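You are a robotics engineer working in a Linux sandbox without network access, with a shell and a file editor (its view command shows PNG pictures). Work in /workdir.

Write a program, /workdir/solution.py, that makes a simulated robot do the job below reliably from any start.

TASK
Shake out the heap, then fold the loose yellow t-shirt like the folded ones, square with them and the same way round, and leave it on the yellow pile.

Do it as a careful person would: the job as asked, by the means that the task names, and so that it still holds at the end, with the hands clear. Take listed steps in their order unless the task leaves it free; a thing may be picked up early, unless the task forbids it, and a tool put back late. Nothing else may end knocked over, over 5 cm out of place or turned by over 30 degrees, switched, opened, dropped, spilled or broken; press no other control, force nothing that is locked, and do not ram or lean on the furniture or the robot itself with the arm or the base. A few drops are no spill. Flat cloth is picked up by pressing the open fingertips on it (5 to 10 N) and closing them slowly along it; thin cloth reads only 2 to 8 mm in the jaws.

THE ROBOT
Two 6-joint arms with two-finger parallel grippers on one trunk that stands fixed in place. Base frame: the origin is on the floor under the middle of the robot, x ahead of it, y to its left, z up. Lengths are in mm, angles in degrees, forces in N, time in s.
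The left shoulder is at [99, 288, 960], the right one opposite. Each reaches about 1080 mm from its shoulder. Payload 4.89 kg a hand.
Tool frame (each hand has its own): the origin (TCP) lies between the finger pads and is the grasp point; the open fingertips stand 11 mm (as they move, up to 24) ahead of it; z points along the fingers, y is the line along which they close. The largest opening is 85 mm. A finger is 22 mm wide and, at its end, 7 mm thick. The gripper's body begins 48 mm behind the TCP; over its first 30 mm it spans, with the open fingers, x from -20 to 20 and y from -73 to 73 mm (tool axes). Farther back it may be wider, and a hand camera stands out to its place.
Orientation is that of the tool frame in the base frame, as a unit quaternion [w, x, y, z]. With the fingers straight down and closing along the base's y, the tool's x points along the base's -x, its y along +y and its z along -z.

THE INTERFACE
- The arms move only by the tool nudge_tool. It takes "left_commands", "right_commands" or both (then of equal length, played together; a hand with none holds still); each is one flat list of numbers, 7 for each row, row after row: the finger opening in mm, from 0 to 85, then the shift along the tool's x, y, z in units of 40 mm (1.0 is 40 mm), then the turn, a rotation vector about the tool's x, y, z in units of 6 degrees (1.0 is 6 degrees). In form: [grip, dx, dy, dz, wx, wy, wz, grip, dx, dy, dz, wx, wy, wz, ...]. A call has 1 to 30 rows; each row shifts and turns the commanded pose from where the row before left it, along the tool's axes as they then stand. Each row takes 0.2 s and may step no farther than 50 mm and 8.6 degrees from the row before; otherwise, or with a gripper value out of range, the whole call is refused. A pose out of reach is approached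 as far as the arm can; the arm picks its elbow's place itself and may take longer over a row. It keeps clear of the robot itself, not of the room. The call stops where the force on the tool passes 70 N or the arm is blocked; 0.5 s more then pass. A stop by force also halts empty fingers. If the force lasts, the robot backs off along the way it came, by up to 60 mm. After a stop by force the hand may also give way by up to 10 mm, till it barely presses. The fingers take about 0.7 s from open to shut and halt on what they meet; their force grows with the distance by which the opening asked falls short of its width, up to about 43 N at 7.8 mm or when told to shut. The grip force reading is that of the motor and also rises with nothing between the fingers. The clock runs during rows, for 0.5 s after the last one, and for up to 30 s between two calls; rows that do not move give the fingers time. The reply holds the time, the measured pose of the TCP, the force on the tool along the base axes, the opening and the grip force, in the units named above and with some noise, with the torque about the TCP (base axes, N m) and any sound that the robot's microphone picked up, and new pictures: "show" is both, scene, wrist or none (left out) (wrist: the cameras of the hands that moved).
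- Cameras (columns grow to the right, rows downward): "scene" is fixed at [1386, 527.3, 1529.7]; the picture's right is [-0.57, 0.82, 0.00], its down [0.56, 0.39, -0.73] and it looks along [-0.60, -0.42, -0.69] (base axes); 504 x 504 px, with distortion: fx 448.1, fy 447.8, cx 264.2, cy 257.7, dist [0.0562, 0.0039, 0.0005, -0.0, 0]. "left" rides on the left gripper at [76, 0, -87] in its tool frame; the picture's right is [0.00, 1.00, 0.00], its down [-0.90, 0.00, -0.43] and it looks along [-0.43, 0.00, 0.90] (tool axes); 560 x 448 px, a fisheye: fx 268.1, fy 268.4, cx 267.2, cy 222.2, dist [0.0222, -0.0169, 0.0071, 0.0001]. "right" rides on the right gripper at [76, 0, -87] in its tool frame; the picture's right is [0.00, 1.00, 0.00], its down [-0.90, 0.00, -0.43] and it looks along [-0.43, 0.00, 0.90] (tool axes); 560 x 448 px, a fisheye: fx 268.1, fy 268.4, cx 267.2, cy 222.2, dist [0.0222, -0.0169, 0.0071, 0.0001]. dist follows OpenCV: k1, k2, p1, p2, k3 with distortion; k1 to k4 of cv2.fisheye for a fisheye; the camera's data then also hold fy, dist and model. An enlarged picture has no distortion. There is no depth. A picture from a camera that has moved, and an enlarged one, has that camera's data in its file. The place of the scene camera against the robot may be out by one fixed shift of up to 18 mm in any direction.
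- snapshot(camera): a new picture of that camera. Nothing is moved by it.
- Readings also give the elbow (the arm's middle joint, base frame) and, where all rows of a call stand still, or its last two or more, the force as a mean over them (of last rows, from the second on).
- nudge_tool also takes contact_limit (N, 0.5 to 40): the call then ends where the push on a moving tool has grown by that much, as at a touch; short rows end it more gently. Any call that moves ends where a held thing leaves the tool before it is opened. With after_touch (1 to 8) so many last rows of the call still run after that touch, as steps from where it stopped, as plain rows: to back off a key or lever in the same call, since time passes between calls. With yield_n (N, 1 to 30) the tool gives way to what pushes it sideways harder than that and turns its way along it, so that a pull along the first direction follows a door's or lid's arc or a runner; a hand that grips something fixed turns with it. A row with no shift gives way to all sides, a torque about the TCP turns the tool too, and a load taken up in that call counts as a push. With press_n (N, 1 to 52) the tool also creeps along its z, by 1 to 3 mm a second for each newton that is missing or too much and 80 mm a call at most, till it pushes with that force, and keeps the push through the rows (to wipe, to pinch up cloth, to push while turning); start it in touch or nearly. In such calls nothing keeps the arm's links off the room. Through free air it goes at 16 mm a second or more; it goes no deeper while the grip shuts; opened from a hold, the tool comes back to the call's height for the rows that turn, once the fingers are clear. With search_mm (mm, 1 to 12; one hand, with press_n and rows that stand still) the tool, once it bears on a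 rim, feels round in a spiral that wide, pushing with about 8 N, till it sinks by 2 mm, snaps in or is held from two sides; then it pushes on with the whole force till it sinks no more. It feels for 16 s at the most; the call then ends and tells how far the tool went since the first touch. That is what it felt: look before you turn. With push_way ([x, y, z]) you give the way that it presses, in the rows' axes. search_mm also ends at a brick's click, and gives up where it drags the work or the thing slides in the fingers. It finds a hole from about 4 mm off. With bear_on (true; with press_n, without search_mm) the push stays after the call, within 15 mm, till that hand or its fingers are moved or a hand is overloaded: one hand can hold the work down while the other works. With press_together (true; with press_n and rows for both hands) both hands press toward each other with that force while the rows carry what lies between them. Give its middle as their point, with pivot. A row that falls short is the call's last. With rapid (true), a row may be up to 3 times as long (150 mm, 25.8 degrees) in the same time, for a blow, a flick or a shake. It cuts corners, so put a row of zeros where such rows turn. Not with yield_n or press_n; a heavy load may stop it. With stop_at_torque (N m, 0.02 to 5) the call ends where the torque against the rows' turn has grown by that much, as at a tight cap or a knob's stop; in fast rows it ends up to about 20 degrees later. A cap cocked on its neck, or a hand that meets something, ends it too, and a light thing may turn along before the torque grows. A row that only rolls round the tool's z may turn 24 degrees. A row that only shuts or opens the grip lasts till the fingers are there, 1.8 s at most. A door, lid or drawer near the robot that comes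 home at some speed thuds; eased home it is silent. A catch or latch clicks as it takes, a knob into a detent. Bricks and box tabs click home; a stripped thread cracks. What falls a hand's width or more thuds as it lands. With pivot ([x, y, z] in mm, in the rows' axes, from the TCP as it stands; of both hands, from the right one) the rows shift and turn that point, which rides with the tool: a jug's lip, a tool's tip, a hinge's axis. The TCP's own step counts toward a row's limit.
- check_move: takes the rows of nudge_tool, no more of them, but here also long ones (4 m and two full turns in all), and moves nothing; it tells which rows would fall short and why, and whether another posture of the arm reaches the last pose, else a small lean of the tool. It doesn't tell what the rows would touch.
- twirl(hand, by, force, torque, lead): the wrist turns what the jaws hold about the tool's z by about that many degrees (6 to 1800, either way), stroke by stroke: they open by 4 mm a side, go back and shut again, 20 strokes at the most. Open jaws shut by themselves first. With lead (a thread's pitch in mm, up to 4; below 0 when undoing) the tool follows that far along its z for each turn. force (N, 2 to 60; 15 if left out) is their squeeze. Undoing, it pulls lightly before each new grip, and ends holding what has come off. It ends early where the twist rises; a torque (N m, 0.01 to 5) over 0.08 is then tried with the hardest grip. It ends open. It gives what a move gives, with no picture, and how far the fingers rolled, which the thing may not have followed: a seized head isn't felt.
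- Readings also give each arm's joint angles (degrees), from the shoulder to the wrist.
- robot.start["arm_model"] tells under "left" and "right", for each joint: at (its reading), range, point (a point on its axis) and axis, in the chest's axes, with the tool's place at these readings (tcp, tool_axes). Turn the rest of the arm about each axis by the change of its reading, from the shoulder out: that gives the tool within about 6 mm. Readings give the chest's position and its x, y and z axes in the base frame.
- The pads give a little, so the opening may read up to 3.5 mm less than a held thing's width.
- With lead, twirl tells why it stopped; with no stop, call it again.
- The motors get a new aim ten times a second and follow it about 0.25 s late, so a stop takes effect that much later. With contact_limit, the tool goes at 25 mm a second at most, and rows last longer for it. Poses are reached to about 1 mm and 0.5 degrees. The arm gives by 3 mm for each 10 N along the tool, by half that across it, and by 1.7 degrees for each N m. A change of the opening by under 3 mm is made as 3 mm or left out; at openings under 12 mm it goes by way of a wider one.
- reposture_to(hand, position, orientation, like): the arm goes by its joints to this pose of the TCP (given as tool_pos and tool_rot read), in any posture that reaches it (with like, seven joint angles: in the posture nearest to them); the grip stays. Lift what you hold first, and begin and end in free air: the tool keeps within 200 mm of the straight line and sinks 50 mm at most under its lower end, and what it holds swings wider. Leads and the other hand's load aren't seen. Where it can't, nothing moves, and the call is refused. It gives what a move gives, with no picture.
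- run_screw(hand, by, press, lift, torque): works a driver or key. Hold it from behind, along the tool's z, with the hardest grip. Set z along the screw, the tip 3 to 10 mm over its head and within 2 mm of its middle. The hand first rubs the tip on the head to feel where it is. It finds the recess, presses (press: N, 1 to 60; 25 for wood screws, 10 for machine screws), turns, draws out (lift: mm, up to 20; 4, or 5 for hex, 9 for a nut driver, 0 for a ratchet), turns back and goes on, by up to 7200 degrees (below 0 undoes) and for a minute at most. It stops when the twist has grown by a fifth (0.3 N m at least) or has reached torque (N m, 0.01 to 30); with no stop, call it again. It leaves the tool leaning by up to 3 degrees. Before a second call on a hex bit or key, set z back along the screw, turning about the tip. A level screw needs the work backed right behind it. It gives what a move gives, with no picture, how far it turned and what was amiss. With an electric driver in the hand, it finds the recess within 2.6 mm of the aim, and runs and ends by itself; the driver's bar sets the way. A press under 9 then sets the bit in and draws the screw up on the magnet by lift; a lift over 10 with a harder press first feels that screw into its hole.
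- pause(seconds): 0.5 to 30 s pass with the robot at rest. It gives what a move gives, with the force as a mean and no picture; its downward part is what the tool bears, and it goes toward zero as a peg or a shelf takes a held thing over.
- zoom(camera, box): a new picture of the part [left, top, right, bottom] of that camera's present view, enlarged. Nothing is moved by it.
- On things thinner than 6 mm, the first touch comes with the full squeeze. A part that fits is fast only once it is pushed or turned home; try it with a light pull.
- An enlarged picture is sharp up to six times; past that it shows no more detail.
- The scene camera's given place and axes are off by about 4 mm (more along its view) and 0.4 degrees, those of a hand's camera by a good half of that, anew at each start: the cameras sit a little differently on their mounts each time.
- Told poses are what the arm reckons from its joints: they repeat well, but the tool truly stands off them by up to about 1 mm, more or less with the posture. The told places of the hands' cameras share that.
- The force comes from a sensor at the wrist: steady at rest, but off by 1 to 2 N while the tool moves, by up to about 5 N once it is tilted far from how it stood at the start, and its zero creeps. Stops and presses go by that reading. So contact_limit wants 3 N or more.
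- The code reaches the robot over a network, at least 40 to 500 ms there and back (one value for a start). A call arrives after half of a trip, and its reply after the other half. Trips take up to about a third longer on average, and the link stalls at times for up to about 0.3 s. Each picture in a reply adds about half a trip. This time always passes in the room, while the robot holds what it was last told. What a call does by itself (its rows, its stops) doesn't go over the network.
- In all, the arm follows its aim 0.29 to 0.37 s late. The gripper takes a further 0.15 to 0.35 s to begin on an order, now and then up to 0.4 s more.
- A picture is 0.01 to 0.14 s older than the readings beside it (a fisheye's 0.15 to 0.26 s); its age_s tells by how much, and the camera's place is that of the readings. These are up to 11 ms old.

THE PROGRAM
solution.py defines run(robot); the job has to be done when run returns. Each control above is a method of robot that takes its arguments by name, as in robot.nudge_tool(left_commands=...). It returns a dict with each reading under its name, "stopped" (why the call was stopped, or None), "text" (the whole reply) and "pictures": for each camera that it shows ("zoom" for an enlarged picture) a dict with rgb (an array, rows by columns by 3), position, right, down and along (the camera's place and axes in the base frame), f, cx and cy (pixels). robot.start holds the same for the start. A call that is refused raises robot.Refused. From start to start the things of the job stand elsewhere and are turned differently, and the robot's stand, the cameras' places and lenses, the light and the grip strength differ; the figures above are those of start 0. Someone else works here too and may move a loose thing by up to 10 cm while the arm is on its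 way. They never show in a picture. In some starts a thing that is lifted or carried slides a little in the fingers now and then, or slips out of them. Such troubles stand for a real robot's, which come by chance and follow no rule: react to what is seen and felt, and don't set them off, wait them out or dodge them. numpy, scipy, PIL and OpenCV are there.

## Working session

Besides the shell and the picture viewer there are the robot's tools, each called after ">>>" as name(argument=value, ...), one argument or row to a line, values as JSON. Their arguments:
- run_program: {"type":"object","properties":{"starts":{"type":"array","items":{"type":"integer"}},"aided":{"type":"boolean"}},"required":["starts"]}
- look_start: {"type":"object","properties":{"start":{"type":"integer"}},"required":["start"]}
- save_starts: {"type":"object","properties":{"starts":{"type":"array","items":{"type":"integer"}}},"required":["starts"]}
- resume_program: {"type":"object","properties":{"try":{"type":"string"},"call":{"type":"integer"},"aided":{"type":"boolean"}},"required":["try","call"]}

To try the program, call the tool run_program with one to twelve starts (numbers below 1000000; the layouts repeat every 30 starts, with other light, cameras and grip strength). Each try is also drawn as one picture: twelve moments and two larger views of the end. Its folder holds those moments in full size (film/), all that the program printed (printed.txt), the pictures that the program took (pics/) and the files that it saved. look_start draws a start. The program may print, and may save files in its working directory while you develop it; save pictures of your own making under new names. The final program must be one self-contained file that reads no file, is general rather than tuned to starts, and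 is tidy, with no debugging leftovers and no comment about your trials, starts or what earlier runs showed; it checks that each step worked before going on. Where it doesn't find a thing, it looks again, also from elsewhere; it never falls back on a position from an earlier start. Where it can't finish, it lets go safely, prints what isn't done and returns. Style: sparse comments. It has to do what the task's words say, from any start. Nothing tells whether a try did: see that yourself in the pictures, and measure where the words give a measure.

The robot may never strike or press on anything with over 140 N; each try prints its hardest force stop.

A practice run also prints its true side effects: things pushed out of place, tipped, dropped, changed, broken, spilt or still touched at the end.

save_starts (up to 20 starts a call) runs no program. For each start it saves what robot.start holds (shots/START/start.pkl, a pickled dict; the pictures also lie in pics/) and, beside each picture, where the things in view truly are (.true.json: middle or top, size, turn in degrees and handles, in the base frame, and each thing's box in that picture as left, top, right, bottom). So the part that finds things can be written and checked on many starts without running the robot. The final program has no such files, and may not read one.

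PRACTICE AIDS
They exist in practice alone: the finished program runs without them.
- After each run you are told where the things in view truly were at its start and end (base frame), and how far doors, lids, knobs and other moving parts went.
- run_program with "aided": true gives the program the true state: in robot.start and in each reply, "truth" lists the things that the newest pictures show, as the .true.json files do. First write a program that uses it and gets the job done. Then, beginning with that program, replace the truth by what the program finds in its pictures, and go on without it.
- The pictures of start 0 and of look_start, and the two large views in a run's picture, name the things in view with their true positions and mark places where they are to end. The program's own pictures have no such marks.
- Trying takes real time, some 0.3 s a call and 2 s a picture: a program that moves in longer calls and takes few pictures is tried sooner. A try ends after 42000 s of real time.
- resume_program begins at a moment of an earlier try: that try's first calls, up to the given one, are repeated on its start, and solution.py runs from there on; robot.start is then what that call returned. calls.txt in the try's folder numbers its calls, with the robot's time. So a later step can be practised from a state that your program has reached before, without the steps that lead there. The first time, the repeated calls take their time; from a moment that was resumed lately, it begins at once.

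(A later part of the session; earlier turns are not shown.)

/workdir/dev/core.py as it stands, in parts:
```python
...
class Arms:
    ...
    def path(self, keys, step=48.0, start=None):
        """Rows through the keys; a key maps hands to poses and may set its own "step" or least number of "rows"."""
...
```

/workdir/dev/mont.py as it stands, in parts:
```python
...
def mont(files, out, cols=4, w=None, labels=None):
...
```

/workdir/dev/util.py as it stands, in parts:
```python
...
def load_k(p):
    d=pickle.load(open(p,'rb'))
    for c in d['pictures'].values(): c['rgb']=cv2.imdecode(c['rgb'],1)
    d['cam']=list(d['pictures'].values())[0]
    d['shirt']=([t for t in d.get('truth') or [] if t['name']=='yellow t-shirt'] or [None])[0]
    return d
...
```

```bash
cd /workdir; ls; ls runs; ls runs/007_start9; cat dev/core.py
```

```text
dev
mockrun
pics
runs
shots
solution.py
start0
view
002_start1
003_start1
004_start0
004_start10
004_start12
004_start14
004_start2
004_start3
004_start4
004_start5
004_start6
004_start7
004_start8
004_start9
005_start2
006_start4
007_start0
007_start1
007_start10
007_start12
007_start13
007_start17
007_start2
007_start3
007_start4
007_start5
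007_start6
007_start9
calls.txt
film
film.png
k01_heap.pkl
k02_hang.pkl
k03_shaken.pkl
k04_trail_scene.pkl
k05_trail.pkl
k06_hang.pkl
k07_shaken.pkl
k08_trail_scene.pkl
k09_trail.pkl
k10_stretch.pkl
k11_shaken.pkl
k12_diag_scene.pkl
k13_diag.pkl
k14_stretch.pkl
k15_shaken.pkl
k16_side_scene.pkl
k17_flat_scene.pkl
k18_flat.pkl
k19_near.pkl
log.txt
pics
printed.txt
solution.py
import numpy as np
import cv2
from scipy.spatial.transform import Rotation

HANDS = ("left", "right")
ARM_BASE = {"left": np.array([60.0, 420.0, 960.0]), "right": np.array([60.0, -420.0, 960.0])}
DOWN = np.diag([-1.0, 1.0, -1.0])
X, Y, Z, YAW, LEAN_X, LEAN_Y, GRIP = range(7)
UP = np.array([0, 0, 1.0, 0, 0, 0, 0])


def norm(v):
    return float(np.linalg.norm(v))


def unit(v):
    return np.asarray(v, float) / (norm(v) + 1e-9)


def heading(deg):
    return np.array([np.cos(np.radians(deg)), np.sin(np.radians(deg))])


def azimuth(v):
    return float(np.degrees(np.arctan2(v[1], v[0])))


def across(v):
    return np.array([-v[1], v[0]])


def wrap(deg, period=360.0):
    return (deg + period / 2) % period - period / 2


# ---------------------------------------------------------------- cameras

def project(cam, pts):
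    d = np.asarray(pts, float) - cam["position"]
    x, y, z = d @ cam["right"], d @ cam["down"], d @ cam["along"]
    k = cam.get("dist")
    if cam.get("model") == "fisheye":
        r = np.hypot(x, y) + 1e-9
        t = np.arctan2(r, z)
        s = t * (1 + k[0] * t**2 + k[1] * t**4 + k[2] * t**6 + k[3] * t**8) / r
    else:
        s = 1 / np.maximum(z, 1e-3)
        if k is not None:
            q = np.minimum((x * x + y * y) * s * s, 4.0)
            s = s * (1 + k[0] * q + k[1] * q * q)
    return np.stack([cam["cx"] + cam["f"] * x * s, cam["cy"] + cam.get("fy", cam["f"]) * y * s], -1)


def rays(cam, px):
    px = np.asarray(px, float)
    u, v = (px[..., 0] - cam["cx"]) / cam["f"], (px[..., 1] - cam["cy"]) / cam["f"]
    return u[..., None] * cam["right"] + v[..., None] * cam["down"] + cam["along"]


# ---------------------------------------------------------------- arms

def pose(xy, z, yaw=0.0, lean=(0.0, 0.0), grip=85.0):
    """A pose is the TCP, a turn about the vertical, a lean of the fingers (degrees toward x and y) and an opening."""
    return np.array([xy[0], xy[1], z, yaw, lean[0], lean[1], grip], float)


def moved(q, xy=None, z=None, yaw=None, lean=None, grip=None):
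    q = q.copy()
    for where, value in ((slice(0, 2), xy), (Z, z), (YAW, yaw), (slice(4, 6), lean), (GRIP, grip)):
        if value is not None:
            q[where] = value
    return q


def frame(q):
    tilt = cv2.Rodrigues(np.radians([q[LEAN_Y], -q[LEAN_X], 0.0]))[0]
    return tilt @ cv2.Rodrigues(np.radians([0.0, 0.0, q[YAW]]))[0] @ DOWN


def turn_between(A, B):
    return np.degrees(cv2.Rodrigues(A.T @ B)[0].ravel())


def tip_length(opening):
    return float(np.interp(opening, [0, 20, 40, 60, 85], [23.3, 23.7, 22.0, 18.3, 10.3]))


def arm_shape(hand, q):
    """Stretch of the arm from shoulder to wrist, the last joint's angle, and the arm's middle line."""
    R = frame(q)
    z, base = R[:, 2], ARM_BASE[hand]
    w = q[:3] - 242 * z - base
    az = np.arctan2(w[1], w[0]) + np.sign(base[1]) * np.arcsin(min(1.0, 133.3 / np.hypot(w[0], w[1])))
    e = np.array([np.cos(az), np.sin(az), 0.0])
    a = unit([-z[2] * e[0], -z[2] * e[1], z[0] * e[0] + z[1] * e[1]])
    w4 = w - 99.7 * a
    u, v = w4 @ e, w4[2]
    stretch = np.hypot(u, v)
    rise = np.arctan2(v, u) + np.arccos(np.clip((stretch**2 + 425**2 - 392**2) / (850 * stretch), -1, 1))
    elbow = 425 * (np.cos(rise) * e + [0, 0, np.sin(rise)])
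    line = [q[:3], w + base, w4 + base, u * e + [0, 0, v] + base, elbow + base]
    return stretch, np.degrees(np.arctan2(a @ R[:, 1], -a @ R[:, 0])), np.array(line)


def within_reach(hand, q, limit=803.0):
    """The pose, leant outward as far as it takes to reach it."""
    out = unit(q[:2] - ARM_BASE[hand][:2])
    q = q.copy()
    while arm_shape(hand, q)[0] > limit and q[4:6] @ out < 88:
        q[4:6] += out
    return q


def pinch_pose(hand, xy, z, closing, opening, now_yaw, strict=1.0):
    """Both fingertips on the plane z at xy, closing as nearly along the given direction as reach allows."""
    best = None
    radial = azimuth(np.asarray(xy) - ARM_BASE[hand][:2])
    for yaw in azimuth(closing) + np.arange(-360, 361, 7.5):
        if abs(yaw - radial) > 125:
            continue
        cost = strict * abs(wrap(yaw + 90 - azimuth(closing), 180)) + 0.1 * abs(yaw - now_yaw) + 0.1 * abs(yaw - radial)
        for tilt in range(0, 37 if abs(yaw - radial) < 60 else 1, 4):
            if best is not None and cost + 0.8 * tilt >= best[0]:
                break
            q = pose(xy, z + 9 * np.sin(np.radians(tilt)), yaw, tilt * heading(yaw), opening)
            q[:3] -= tip_length(opening) * frame(q)[:, 2]
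            if arm_shape(hand, q)[0] <= 800:
                best = (cost + 0.8 * tilt, q)
                break
    return None if best is None else best[1]


class Arms:
    """Turns key poses into rows and keeps track of the commanded poses."""

    def __init__(self, robot):
        self.robot = robot
        self.state = robot.start
        self.at = {h: self.measured(h, pose((0, 0), 0)) for h in HANDS}

    def measured(self, hand, like):
        w, x, y, z = self.state[hand + "_tool_rot"]
        R = Rotation.from_quat([x, y, z, w]).as_matrix()
        lean = unit(R[:2, 2]) * np.degrees(np.arccos(np.clip(-R[2, 2], -1, 1)))
        rest = frame(pose((0, 0), 0, 0, lean)).T @ R
        yaw = like[YAW] + wrap(-azimuth(rest[:2, 0]) - like[YAW])
        p = self.state[hand + "_tool_pos"]
        return pose(p, p[2], yaw, lean, like[GRIP])

    def gap(self, hand):
        return self.state[hand + "_finger_gap"]

    def force(self, hand):
        return np.array(self.state[hand + "_ft_force"])

    def path(self, keys, step=48.0, start=None):
        """Rows through the keys; a key maps hands to poses and may set its own "step" or least number of "rows"."""
        now = dict(start or self.at)
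        rows = []
        for key in keys:
            a, b = now, {h: key.get(h, now[h]) for h in HANDS}
            longest = key.get("step", step)
            most_turn = 8.3 if longest <= 49 else 16.0

            def between(s):
                return {h: within_reach(h, moved(a[h] + s * (b[h] - a[h]), grip=b[h][GRIP])) if h in key else a[h]
                        for h in HANDS}

            def size(p, q):
                return max(max(norm(q[h][:3] - p[h][:3]) / longest,
                               norm(turn_between(frame(p[h]), frame(q[h]))) / most_turn) for h in HANDS)

            ends = between(1.0)
            n = int(np.ceil(max(key.get("rows", 1), size(a, ends), *(abs(b[h][YAW] - a[h][YAW]) / most_turn for h in HANDS))))
            todo, s0, last = list(np.arange(n, 0, -1) / n), 0.0, a
            while todo:
                row = between(todo[-1])
                if size(last, row) > 1.02 and todo[-1] - s0 > 1e-3:
                    todo.append((s0 + todo[-1]) / 2)
                else:
                    rows.append(row)
                    s0, last = todo.pop(), row
            now = last
        return rows

    def play(self, rows, **options):
        """Runs the rows; gives the reason if a call was stopped."""
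        for first in range(0, len(rows), 30):
            part = rows[first:first + 30]
            commands, rapid = {}, False
            for h in HANDS:
                if all(row[h] is self.at[h] for row in part):
                    continue
                q, flat = self.at[h], []
                for row in part:
                    R = frame(q)
                    shift, turn = R.T @ (row[h][:3] - q[:3]), turn_between(R, frame(row[h]))
                    rapid |= norm(shift) > 49.9 or norm(turn) > 8.55
                    flat += [row[h][GRIP], *(shift / 40), *(turn / 6)]
                    q = row[h]
                commands[h + "_commands"] = [float(v) for v in flat]
            self.state = self.robot.nudge_tool(**commands, **options, **({"rapid": True} if rapid else {}))
            self.at = dict(part[-1])
            stopped = self.state["stopped"]
            log_call(self, len(part), rapid, options)
            for h in HANDS:
                if h + "_commands" in commands:
                    seen = self.measured(h, self.at[h])
                    seen[:3] -= 0.3 * frame(seen)[:, 2] * (self.force(h) @ frame(seen)[:, 2]) * (norm(self.force(h)) > 5)
                    if stopped or "press_n" in options or (not rapid and norm(seen[:3] - self.at[h][:3]) > 2.5):
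                        self.at[h] = seen
            if stopped:
                return stopped
        return None

    def go(self, *keys, step=48.0, **options):
        return self.play(self.path(keys, step), **options)
```

```bash
cd /workdir; cat dev/dbg.py dev/see.py dev/exp.py dev/util.py dev/mont.py dev/build.sh
```

```text
import time, pickle
_T = [time.time(), 0.0]


def log(*a):
    with open("log.txt", "a") as f:
        print(*[np.round(x, 1).tolist() if isinstance(x, np.ndarray) else round(float(x), 2) if isinstance(x, (float, np.floating)) else x for x in a], file=f)


def log_call(A, n, rapid, options):
    s = A.state
    log("  call n=%d%s %s t=%.1f (+%.1f, real %.0f)" % (n, "R" if rapid else "", options or "", s["time"], s["time"] - _T[1], time.time() - _T[0]),
        *["%s %s e%.0f F%s g%.1f" % (h[0], np.round(s[h + "_tool_pos"]).astype(int).tolist(), norm(s[h + "_tool_pos"] - A.at[h][:3]), np.round(s[h + "_ft_force"]).astype(int).tolist(), s[h + "_finger_gap"]) for h in HANDS], s["stopped"] or "")
    extra = [l for l in s["text"].split("\n") if l and not l.startswith(("left", "right", "time", "chest", "pictures")) and l != s["stopped"]]
    if extra:
        log("   ", extra)
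    _T[:] = time.time(), s["time"]


_N = [0]


def keep(tag, reply, **more):
    _N[0] += 1
    truth = {t["name"]: t for t in reply.get("truth") or []}
    t = truth.get("yellow t-shirt")
    log("PIC", _N[0], tag, "t=%s" % reply.get("time"), t and (np.array(t["own_corners"]).astype(int).tolist(), t["neck"], t["lies_open"], t["top_z"]))
    pics = {k: dict(v, rgb=cv2.imencode(".png", v["rgb"])[1]) for k, v in reply["pictures"].items()}
    with open("k%02d_%s.pkl" % (_N[0], tag), "wb") as f:
        pickle.dump(dict(pictures=pics, truth=reply.get("truth"), **more), f)


# ---------------------------------------------------------------- seeing

CELL = 2.0
CORNER = np.array([420.0, -560.0])
GRID = CORNER + CELL * np.stack(np.meshgrid(np.arange(420), np.arange(660), indexing="ij"), -1)


def cell(xy):
    return (np.asarray(xy, float) - CORNER) / CELL


def disc(radius):
    n = 2 * int(round(radius / CELL)) + 1
    return cv2.getStructuringElement(cv2.MORPH_ELLIPSE, (n, n))


def from_above(cam, z):
    """The picture as it falls on the level plane z, over GRID, and which cells it covers."""
    px = project(cam, np.dstack([GRID, np.full(GRID.shape[:2], z)])).astype(np.float32)
    rows, cols = cam["rgb"].shape[:2]
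    seen = (px[..., 0] > 1) & (px[..., 0] < cols - 2) & (px[..., 1] > 1) & (px[..., 1] < rows - 2)
    return cv2.remap(cam["rgb"], px[..., 0], px[..., 1], cv2.INTER_LINEAR).astype(np.float32), seen


def local_mean(values, where, reach=50.0):
    """Smooth field through the values at the chosen cells."""
    w = where.astype(np.float32)
    small = cv2.resize(np.dstack([values * w[..., None], w]), None, fx=0.1, fy=0.1, interpolation=cv2.INTER_AREA)
    sigma = reach / CELL / 10
    small = cv2.GaussianBlur(small, (0, 0), sigma) + 0.02 * cv2.GaussianBlur(small, (0, 0), 4 * sigma) + 1e-4 * small.mean((0, 1))
    return cv2.resize(small[..., :-1] / (small[..., -1:] + 1e-12), where.shape[::-1])


def yellow_cells(top, seen):
    """Cells that are much yellower than the wood round them; a sheen bleaches cloth but keeps its hue."""
    top = cv2.GaussianBlur(top, (3, 3), 0)
    r, g, b = np.moveaxis(top, -1, 0)
    table = seen & (GRID[..., 0] > 610) & (GRID[..., 0] < 1300) & (GRID[..., 1] < 600)
    chroma = g - b
    usual = max(np.percentile(chroma[table & (g > 60)], 40), 8.0)
    near_cloth = cv2.dilate((chroma > 1.3 * usual + 14).astype(np.uint8), disc(16)) > 0
    R, G, B = np.moveaxis(local_mean(top, table & ~near_cloth & (r - b > 0.5 * usual) & (g > 60)), -1, 0)
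    hue_gain = chroma / (np.maximum(r - b, 0) + 15) - (G - B) / (np.maximum(R - B, 0) + 15)
    strong = (chroma > 1.3 * (G - B) + 14) | ((chroma / (g + 10) > 1.5 * (G - B) / (G + 10) + 0.12) & (hue_gain > 0.08))
    pale = (hue_gain > 0.07) & (g > 1.12 * G) & (chroma > 0.7 * (G - B))
    bleached = (g > np.minimum(1.3 * G, 250)) & (g > 1.1 * G) & (chroma > 3) & table
    bleached = cv2.morphologyEx((bleached | strong | pale).astype(np.uint8), cv2.MORPH_OPEN, disc(8)) > 0
    return seen & (strong | pale | bleached)


def blobs(mask, least=3000.0):
    """Filled connected regions, largest first."""
    mask = cv2.morphologyEx(mask.astype(np.uint8), cv2.MORPH_OPEN, disc(2))
    outlines = cv2.findContours(mask, cv2.RETR_EXTERNAL, cv2.CHAIN_APPROX_NONE)[0]
    outlines = sorted((c for c in outlines if cv2.contourArea(c) * CELL**2 > least), key=cv2.contourArea, reverse=True)
    return [cv2.drawContours(np.zeros_like(mask), [c], -1, 1, -1) > 0 for c in outlines]


def outline(mask):
    c = max(cv2.findContours(mask.astype(np.uint8), cv2.RETR_EXTERNAL, cv2.CHAIN_APPROX_NONE)[0], key=len)
    return CORNER + CELL * c[:, 0, ::-1]


def tip_grasp(mask, tip, inset=24.0):
    """A point a little inside a tip of the outline, and the way the tip points."""
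    pts = GRID[mask]
    out = unit(tip - pts[np.linalg.norm(pts - tip, axis=1) < 50].mean(0))
    return tip - inset * out, out


TABLE = 740.0
WATCH = pose((600, -110), 1200, 10, (8, 24))


class Abort(Exception):
    pass


class Job:
    def __init__(self, robot):
        self.robot, self.arms = robot, Arms(robot)
        self.variant = int(round(robot.start["left_tool_pos"][0] * 10))

    def look(self, hand, tag, scene=True):
        if scene:
            keep(tag + "_scene", self.robot.snapshot(camera="scene"), at=self.arms.at)
        r = self.robot.zoom(camera=hand, box=[90, 40, 450, 330])
        keep(tag, r, at=self.arms.at)
        top, seen = from_above(r["pictures"]["zoom"], TABLE + 4)
        found = [b for b in blobs(yellow_cells(top, seen)) if GRID[b].mean(0)[1] > -60]
        if not found:
            raise Abort("no shirt")
        return found[0]

    def pinch(self, hand, xy, closing, also={}):
        A = self.arms
        q = pinch_pose(hand, xy, TABLE, closing, 60, A.at[hand][YAW])
        if q is None:
            raise Abort("out of reach %s %s" % (hand, xy))
        log("pinch", hand, xy, closing, q)
        over = q + 110 * UP
        way = [{hand: moved(A.at[hand], grip=60), "rows": 3}, {hand: moved(A.at[hand], z=over[Z] + 20, grip=60)}] if A.at[hand][Z] < over[Z] else []
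        if self.variant % 2:
            A.go(*way, {hand: over, **also}, {hand: q + 14 * UP}, {hand: q + 1 * UP})
            q = A.at[hand]
            A.go(*[{hand: moved(q, grip=g)} for g in (60, 60, 30, 0)], press_n=7)
        else:
            side = np.r_[frame(q)[:, 0] * [1, 1, 0], 0, 0, 0, 0]
            shut = [{hand: moved(q + (tip_length(g) - tip_length(60) - 1) * UP + (-1) ** i * 1.6 * side, grip=g)} for i, g in enumerate((60, 45, 30, 15, 0, 0, 0, 0, 0))]
            A.go(*way, {hand: over, **also}, {hand: q + 14 * UP}, {hand: q - 1 * UP}, *shut)

    def shake(self, q):
        return [{**{h: p + dz * UP for h, p in q.items()}, "step": 149} for dz in (-110, 0, -110, 0, 0, 0)]

    def trail(self):
        A = self.arms
        q = A.at["left"]
        high = pose((850, 50), 1340, -25, 60 * heading(-25), 0)
        A.go({"left": q + 30 * UP}, {"left": moved(high, xy=(q[:2] + high[:2]) / 2, z=1150, lean=high[4:6] * 0.6), "right": WATCH}, {"left": high})
        keep("hang", self.robot.snapshot(camera="right"), at=A.at)
        if A.gap("left") < 1:
            raise Abort("empty")
        if self.variant // 2 % 2:
            A.go(*self.shake({"left": A.at["left"]}))
            keep("shaken", self.robot.snapshot(camera="right"), at=A.at)
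        A.go({"left": pose((670, 530), 810, -10, (0, 0), 0)}, {"left": pose((655, 590), 790, -10, (0, 0), 0)})
        mask = self.look("right", "trail")
        edge = outline(mask)
        d = np.linalg.norm(edge - A.at["left"][:2], axis=1)
        log("trail length", d.max())
        return (*tip_grasp(mask, edge[d.argmax()]), d.max())

    def stretch(self, centre, z, span):
        A = self.arms
        def hold(s):
            return {"left": pose((centre[0], centre[1] + s / 2), z, -15, 20 * heading(-15), 0), "right": pose((centre[0], centre[1] - s / 2), z, 35, 35 * heading(35), 0)}
        A.go({h: A.at[h] + 30 * UP for h in HANDS}, hold(span - 25))
        if min(A.gap(h) for h in HANDS) < 1:
            raise Abort("empty")
        A.go({**hold(span + 55), "step": 5}, contact_limit=4)
        span = norm(A.at["left"][:3] - A.at["right"][:3])
        log("span", span)
        keep("stretch", self.robot.snapshot(camera="scene"), at=A.at)
        A.go(hold(span - 12), *self.shake(hold(span - 12)))
        keep("shaken", self.robot.snapshot(camera="scene"), at=A.at)
        return span - 12

    def run(self):
        A = self.arms
        log("variant: press", self.variant % 2, "shake", self.variant // 2 % 2)
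        A.go({"left": pose((740, 330), 1100), "right": WATCH})
        mask = self.look("left", "heap", False)
        edge = outline(mask)
        k = disc(45).astype(np.float32)
        fill = cv2.filter2D(mask.astype(np.float32), -1, k / k.sum())
        xy, out = tip_grasp(mask, edge[fill[tuple(cell(edge).astype(int).T)].argmin()])
        self.pinch("left", xy, across(out))
        xy, out, length = self.trail()
        self.pinch("left", xy, across(out))
        xy, out, length = self.trail()
        self.pinch("right", xy, across(out))
        span = self.stretch((660, 250), 1170, norm(A.at["left"][:3] - A.at["right"][:3]))
        y0 = -30
        A.go({"left": pose((600, y0 + span), 1130, -15, (10, 0), 0), "right": pose((600, y0), 1130, 25, 15 * heading(25), 0)},
             {"left": pose((950, y0 + span), 830, 0, (15, 0), 0), "right": pose((950, y0), 830, 25, 25 * heading(25), 0)},
             {"left": pose((975, y0 + span), 775, 0, (15, 0), 0), "right": pose((975, y0), 775, 25, 25 * heading(25), 0)})
        r = self.robot.snapshot(camera="scene")
        keep("diag_scene", r, at=A.at)
        t = [t for t in r["truth"] if t["name"] == "yellow t-shirt"][0]
        c = np.array(t["own_corners"])
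        free = min(HANDS, key=lambda h: np.linalg.norm(c[2:] - A.at[h][:3], axis=1).min())
        other = HANDS[free == "left"]
        log("free", free)
        q = A.at[free]
        view = pose((720, 230), 1200, 0, (0, 0)) if free == "left" else pose((640, 120), 1200, 10, (8, 12))
        A.go({free: moved(q, grip=50), "rows": 3}, {free: moved(q + 90 * UP, grip=50)}, {free: view})
        mask = self.look(free, "diag", False)
        edge = outline(mask)
        xy, out = tip_grasp(mask, edge[edge[:, 0].argmin()])
        self.pinch(free, xy, across(out))
        d = norm(A.at["left"][:3] - A.at["right"][:3])
        span = self.stretch((820, 170), 1290, d - 10)
        y0 = 170 - span / 2
        A.go({"left": pose((930, y0 + span), 1250, -5, (55, 0), 0), "right": pose((930, y0), 1250, 25, 65 * heading(25), 0)},
             {"left": pose((660, y0 + span + 60), 950, 0, (10, 0), 0), "right": pose((660, y0 + 60), 950, 15, (10, 0), 0)},
             {"left": pose((520, y0 + span + 60), 785, 0, (0, 0), 0), "right": pose((520, y0 + 60), 785, 0, (0, 0), 0)})
        keep("side_scene", self.robot.snapshot(camera="scene"), at=A.at)
        A.go({**{h: moved(A.at[h], grip=50) for h in HANDS}, "rows": 3}, {h: moved(A.at[h] + 100 * UP, grip=50) for h in HANDS},
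             {"left": pose((740, 220), 1250), "right": pose((550, -200), 1100)})
        self.look("left", "flat")
        keep("near", self.robot.zoom(camera="left", box=[150, 60, 380, 290]), at=A.at)


def run(robot):
    try:
        Job(robot).run()
    except Abort as e:
        print("abort", e)
import sys, json, glob, pickle, importlib.util, numpy as np, cv2
sys.path.insert(0,'/workdir/dev')
from mont import mont
def sol(p='/workdir/solution.py'):
    spec=importlib.util.spec_from_file_location('sol',p); m=importlib.util.module_from_spec(spec); spec.loader.exec_module(m); return m
def load_png(p):
    c={k:(np.array(v) if isinstance(v,list) else v) for k,v in json.load(open(p[:-4]+'.json')).items()}
    c['rgb']=np.ascontiguousarray(cv2.imread(p)[...,::-1]); return c
def load_k(p):
    d=pickle.load(open(p,'rb'))
    for c in d['pictures'].values(): c['rgb']=cv2.imdecode(c['rgb'],1)
    d['cam']=list(d['pictures'].values())[0]
    d['shirt']=([t for t in d.get('truth') or [] if t['name']=='yellow t-shirt'] or [None])[0]
    return d
def upright(im):
    return np.ascontiguousarray(im[::-1,::-1])
import sys, cv2, numpy as np
def mont(files, out, cols=4, w=None, labels=None):
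    ims=[cv2.imread(f) if isinstance(f,str) else f for f in files]
    if w: ims=[cv2.resize(i,(w,int(i.shape[0]*w/i.shape[1])),interpolation=cv2.INTER_AREA) for i in ims]
    H=max(i.shape[0] for i in ims); W=max(i.shape[1] for i in ims)
    rows=(len(ims)+cols-1)//cols
    o=np.zeros((rows*H,cols*W,3),np.uint8)
    for k,i in enumerate(ims):
        i=i.copy()
        l=labels[k] if labels else (files[k][-28:] if isinstance(files[k],str) else str(k))
        cv2.putText(i,l,(3,14),0,0.45,(0,0,0),3); cv2.putText(i,l,(3,14),0,0.45,(255,255,255),1)
        o[k//cols*H:k//cols*H+i.shape[0],k%cols*W:k%cols*W+i.shape[1]]=i
    cv2.imwrite(out,o)
if __name__=='__main__':
    mont(sys.argv[4:],sys.argv[1],int(sys.argv[2]),int(sys.argv[3]) or None)
cd /workdir; cat dev/core.py dev/dbg.py dev/see.py ${1:-dev/exp.py} > solution.py
```

```bash
cd /workdir; cat > dev/kview.py <<'EOF'
import sys, glob, re
sys.path.insert(0,'/workdir/dev')
from util import *
# kview.py OUT COLS WIDTH pattern...
files=[]
for p in sys.argv[4:]:
    files+=sorted(glob.glob(p),key=lambda s:[int(x) for x in re.findall(r'\d+',s)])
ims=[];labs=[]
for f in files:
    d=load_k(f); im=d['cam']['rgb'][...,::-1].copy()
    ims.append(im); labs.append(re.sub(r'runs/\d+_start','s',f)[:-4])
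mont(ims,sys.argv[1],int(sys.argv[2]),int(sys.argv[3]) or None,labs)
print(len(ims))
EOF
python3 dev/kview.py view/a.png 5 360 'runs/007_start9/k*.pkl'; cat runs/007_start9/log.txt | cut -c1-260
```

```text
19
variant: press 0 shake 1
  call n=4  t=1.8 (+1.8, real 3) l [740, 330, 1100] e0 F[0, 0, 0] g85.1 r [600, -110, 1201] e1 F[0, 0, 0] g85.1 
PIC 1 heap t=None ([[802, 397, 741], [821, 348, 742], [804, 241, 741], [738, 392, 741]], [790.0, 319.0, 783.0], 0.2, 849.0)
pinch left [804.8, 254.3] [0.8, -0.5] [804.8, 254.3, 758.3, 57.8, 0.0, 0.0, 60.0]
  call n=19  t=6.5 (+4.7, real 84) l [804, 254, 764] e2 F[0, 3, 4] g4.4 r [600, -110, 1201] e1 F[1, 0, 0] g85.1 
  call n=17  t=10.7 (+4.2, real 184) l [850, 50, 1340] e1 F[0, 0, -2] g3.5 r [600, -110, 1201] e1 F[0, 0, 1] g85.1 
PIC 2 hang t=None ([[921, 11, 907], [809, 61, 1069], [863, 43, 1320], [882, 73, 962]], [827.0, 101.0, 1197.0], 0.1, 1367.0)
  call n=6R  t=12.7 (+2.0, real 76) l [850, 50, 1340] e0 F[-1, 0, -2] g3.5 r [600, -110, 1201] e1 F[1, 0, 0] g85.1 
PIC 3 shaken t=None ([[905, -4, 899], [805, 67, 1064], [863, 43, 1319], [884, 84, 953]], [832.0, 113.0, 1196.0], 0.1, 1367.0)
  call n=18  t=17.2 (+4.5, real 152) l [655, 590, 790] e0 F[0, 0, 0] g3.5 r [600, -110, 1201] e1 F[1, 0, 0] g85.1 
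PIC 4 trail_scene t=None ([[826, 209, 748], [713, 380, 742], [645, 590, 767], [795, 314, 741]], [685.0, 517.0, 742.0], 0.32, 808.0)
PIC 5 trail t=None ([[826, 209, 748], [713, 380, 742], [645, 590, 767], [795, 314, 741]], [685.0, 517.0, 742.0], 0.32, 808.0)
trail length 418.53
pinch left [810.5, 226.4] [0.8, 0.6] [810.5, 226.4, 758.3, -49.9, 0.0, -0.0, 60.0]
  call n=27  t=24.4 (+7.2, real 147) l [811, 227, 766] e4 F[0, -1, 6] g3.5 r [600, -110, 1201] e1 F[1, 0, 0] g85.1 
  call n=14  t=27.9 (+3.5, real 133) l [851, 49, 1338] e2 F[-1, 0, -2] g3.3 r [600, -110, 1201] e1 F[1, 0, 0] g85.1 
PIC 6 hang t=None ([[873, 47, 1350], [909, 76, 1057], [796, 23, 843], [826, 94, 1007]], [892.0, -6.0, 913.0], 0.11, 1356.0)
  call n=6R  t=29.9 (+2.0, real 148) l [851, 50, 1338] e2 F[-1, 0, -1] g3.3 r [600, -110, 1200] e0 F[1, 0, 0] g85.1 
PIC 7 shaken t=None ([[873, 48, 1350], [901, 77, 1055], [793, 49, 838], [826, 98, 1006]], [881.0, 3.0, 909.0], 0.1, 1356.0)
  call n=18  t=34.5 (+4.6, real 190) l [652, 590, 790] e3 F[0, 0, 0] g3.3 r [600, -110, 1200] e0 F[1, 0, 0] g85.1 
PIC 8 trail_scene t=None ([[675, 594, 778], [724, 401, 758], [738, 238, 753], [690, 433, 741]], [760.0, 256.0, 766.0], 0.31, 796.0)
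PIC 9 trail t=None ([[675, 594, 778], [724, 401, 758], [738, 238, 753], [690, 433, 741]], [760.0, 256.0, 766.0], 0.31, 796.0)
trail length 381.59
pinch right [761.2, 248.3] [0.8, 0.5] [762.6, 239.8, 760.4, 99.9, -4.8, 27.6, 60.0]
  call n=23  t=39.6 (+5.1, real 189) l [652, 590, 790] e0 F[0, 0, 0] g3.3 r [763, 240, 770] e6 F[1, 0, 2] g4.0 stopped in row 20 (right hand): the held thing left the tool; the commanded pose is now the measured one
  call n=10  t=42.6 (+3.0, real 124) l [660, 420, 1169] e1 F[0, 0, -1] g3.3 r [661, 80, 1170] e1 F[0, 0, 0] g3.5 
  call n=8 {'contact_limit': 4} t=44.9 (+2.3, real 94) l [660, 460, 1169] e2 F[0, -3, 0] g3.5 r [661, 41, 1169] e2 F[0, 4, -1] g3.5 
span 421.8
PIC 10 stretch t=None ([[685, 461, 1165], [707, 206, 1113], [678, 24, 1015], [672, 229, 1000]], [674.0, 51.0, 1175.0], 0.17, 1181.0)
  call n=7R  t=47.1 (+2.2, real 81) l [660, 454, 1169] e1 F[0, -1, 0] g3.3 r [660, 46, 1170] e1 F[0, 1, 0] g3.5 
PIC 11 shaken t=None ([[685, 455, 1165], [709, 204, 1128], [684, 19, 1017], [676, 227, 991]], [674.0, 56.0, 1176.0], 0.17, 1182.0)
  call n=15  t=51.1 (+4.0, real 159) l [975, 380, 775] e1 F[0, 0, 1] g3.3 r [976, -30, 775] e1 F[0, 1, 1] g3.5 
PIC 12 diag_scene t=None ([[999, 387, 769], [1007, 127, 742], [885, -68, 759], [850, 140, 744]], [991.0, -23.0, 778.0], 0.36, 785.0)
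free right
  call n=16  t=55.9 (+4.8, real 195) l [976, 380, 775] e1 F[0, 0, 1] g3.3 r [641, 121, 1199] e2 F[1, 0, 0] g85.1 
PIC 13 diag t=None ([[999, 388, 769], [1005, 135, 741], [889, -75, 750], [849, 140, 743]], [1000.0, -9.0, 773.0], 0.37, 781.0)
pinch right [867.9, 144.2] [-0.1, -1.0] [859.4, 144.9, 760.4, -4.2, 27.9, -2.0, 60.0]
  call n=21  t=62.5 (+6.6, real 267) l [975, 380, 775] e0 F[0, 0, 0] g3.3 r [859, 144, 766] e2 F[1, -1, 6] g3.3 
  call n=12  t=65.6 (+3.1, real 109) l [820, 283, 1288] e2 F[0, 0, -1] g3.3 r [821, 57, 1289] e1 F[0, 0, 0] g3.3 
  call n=8 {'contact_limit': 4} t=67.9 (+2.3, real 73) l [820, 322, 1289] e2 F[0, -2, -1] g3.3 r [820, 17, 1290] e1 F[0, 2, 0] g3.3 
span 307.59
PIC 14 stretch t=None ([[845, 324, 1285], [845, 349, 1005], [846, 152, 836], [819, 15, 1271]], [862.0, 41.0, 1036.0], 0.13, 1291.0)
  call n=7R  t=70.5 (+2.6, real 75) l [820, 316, 1289] e2 F[0, -1, -1] g3.3 r [821, 23, 1290] e1 F[0, 1, -1] g3.3 
PIC 15 shaken t=None ([[845, 318, 1285], [857, 344, 1007], [836, 157, 829], [819, 20, 1271]], [871.0, 33.0, 1035.0], 0.13, 1292.0)
  call n=19  t=75.1 (+4.6, real 155) l [520, 377, 784] e1 F[0, -1, 0] g3.3 r [521, 83, 784] e1 F[1, 1, 0] g3.3 
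PIC 16 side_scene t=None ([[542, 385, 772], [749, 425, 748], [920, 189, 753], [507, 82, 771]], [717.0, 60.0, 756.0], 0.77, 786.0)
  call n=16  t=80.0 (+4.9, real 100) l [740, 218, 1250] e2 F[0, 1, 0] g85.1 r [550, -199, 1100] e1 F[0, 1, 0] g85.1 
PIC 17 flat_scene t=None ([[565, 385, 599], [742, 429, 749], [919, 190, 753], [583, 74, 620]], [710.0, 61.0, 753.0], 0.61, 774.0)
PIC 18 flat t=None ([[565, 385, 599], [742, 429, 749], [919, 190, 753], [583, 74, 620]], [710.0, 61.0, 753.0], 0.61, 774.0)
PIC 19 near t=None ([[565, 385, 599], [742, 429, 749], [919, 190, 753], [583, 74, 620]], [710.0, 61.0, 753.0], 0.61, 774.0)
```

View /workdir/view/a.png

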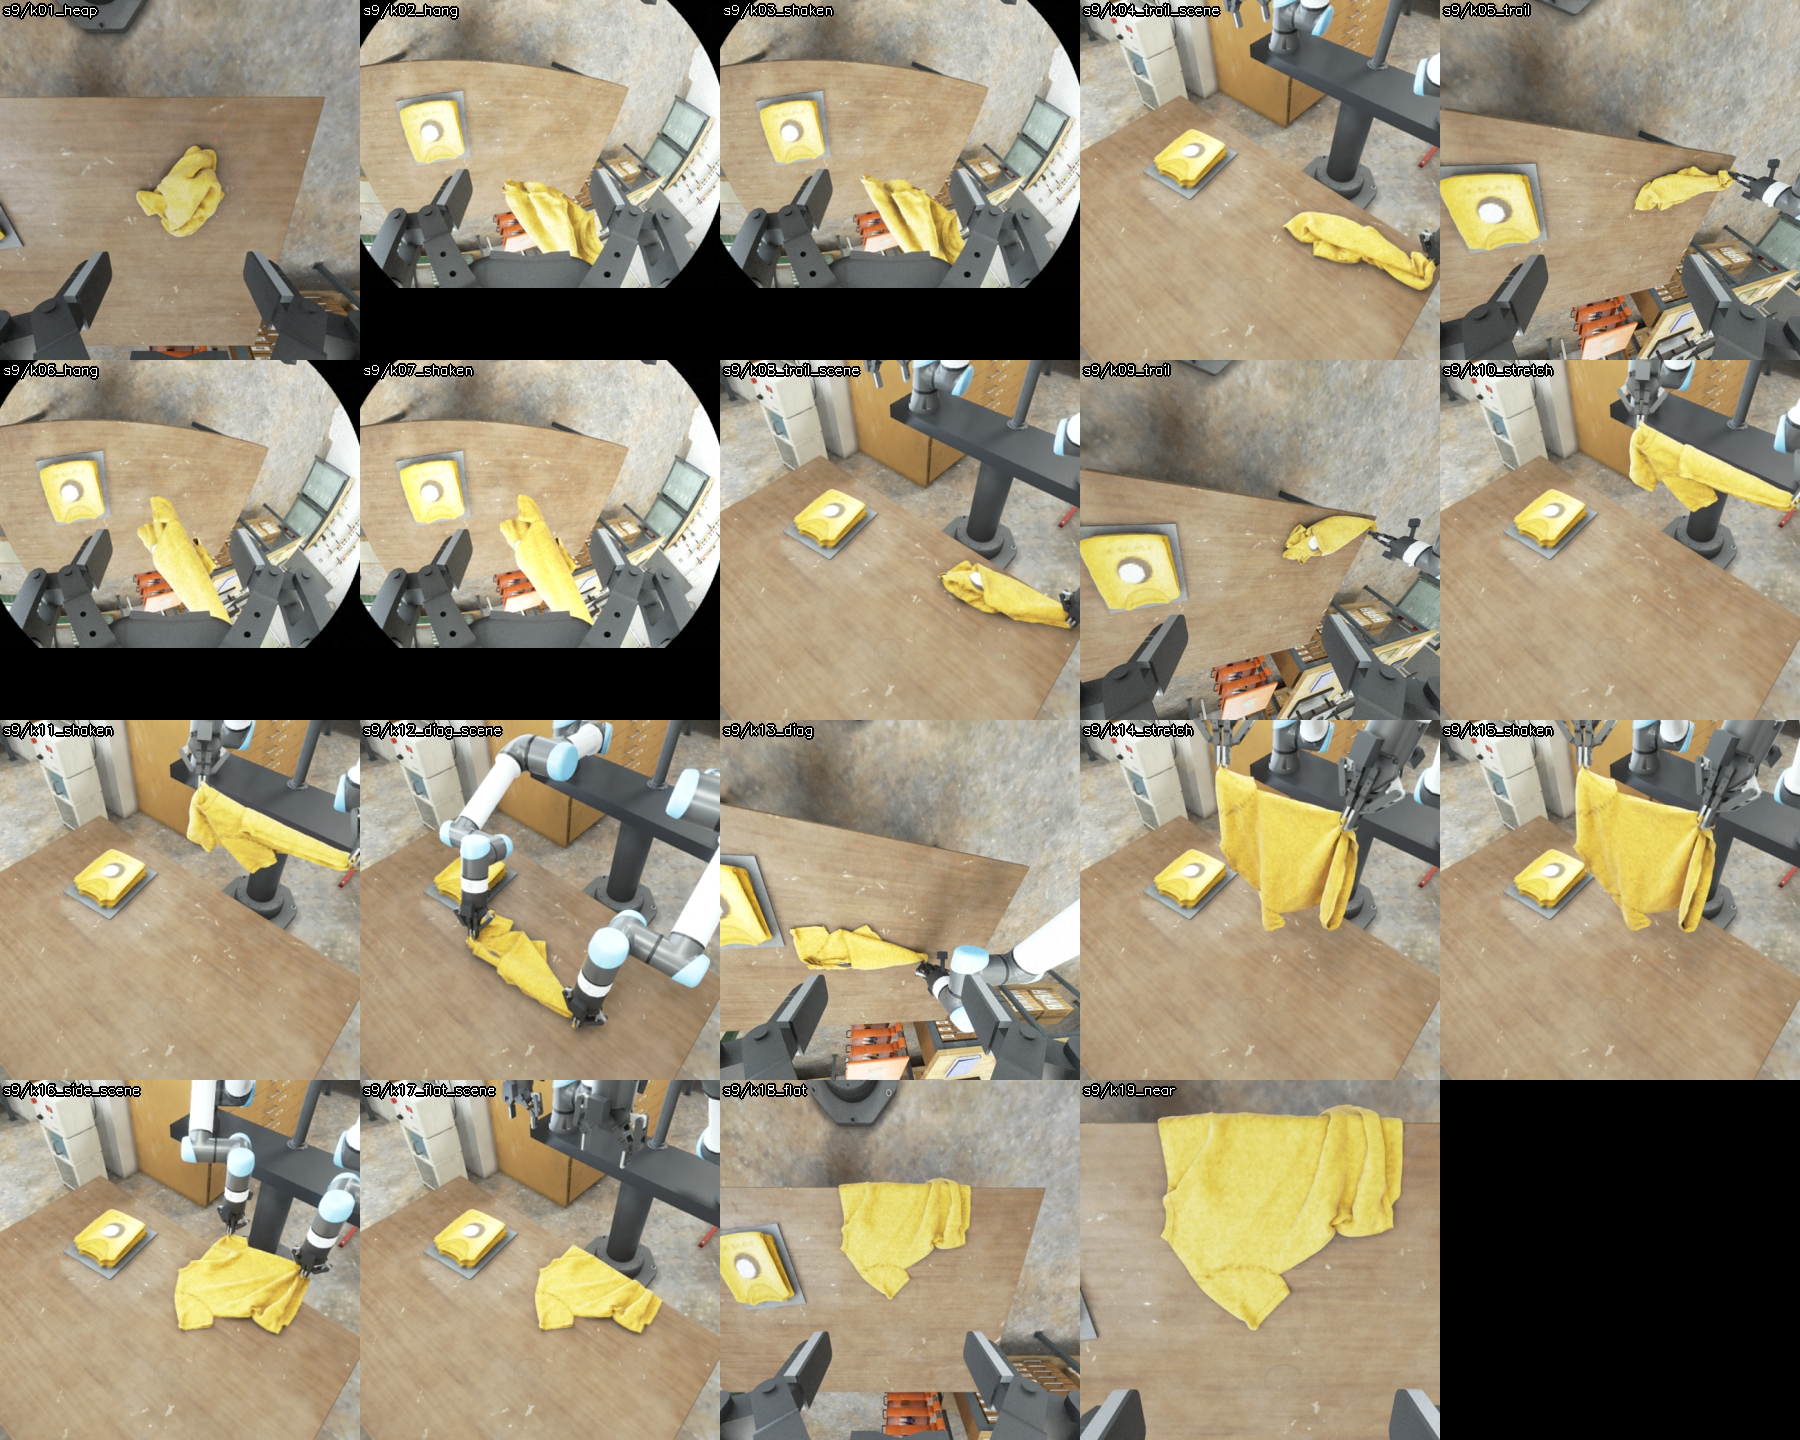

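```bash
cd /workdir; python3 - <<'EOF'
import sys, glob, re
sys.path.insert(0,'dev')
from util import *
S=[0,1,2,3,4,5,6,10,12,13,17]
for out,starts in (('view/a.png',S[:6]),('view/b.png',S[6:])):
    ims=[];labs=[]
    for s in starts:
        fs=sorted(glob.glob(f'runs/007_start{s}/k*.pkl'))
        def pick(tag,i): 
            l=[f for f in fs if re.search(r'k\d+_'+tag+r'\.pkl',f)]
            return l[i] if l and (i<0 and len(l)>=-i or 0<=i<len(l)) else None
        for f in (pick('trail',0),pick('trail',1),pick('stretch',0),pick('diag',0),pick('stretch',1),pick('side_scene',0)):
            if f: ims.append(load_k(f)['cam']['rgb'][...,::-1].copy()); labs.append(f's{s} '+f.split('/')[-1][:-4])
            else: ims.append(np.zeros((10,10,3),np.uint8)); labs.append('')
    mont(ims,out,6,330,labs)
EOF
```

```text
(no output)
```

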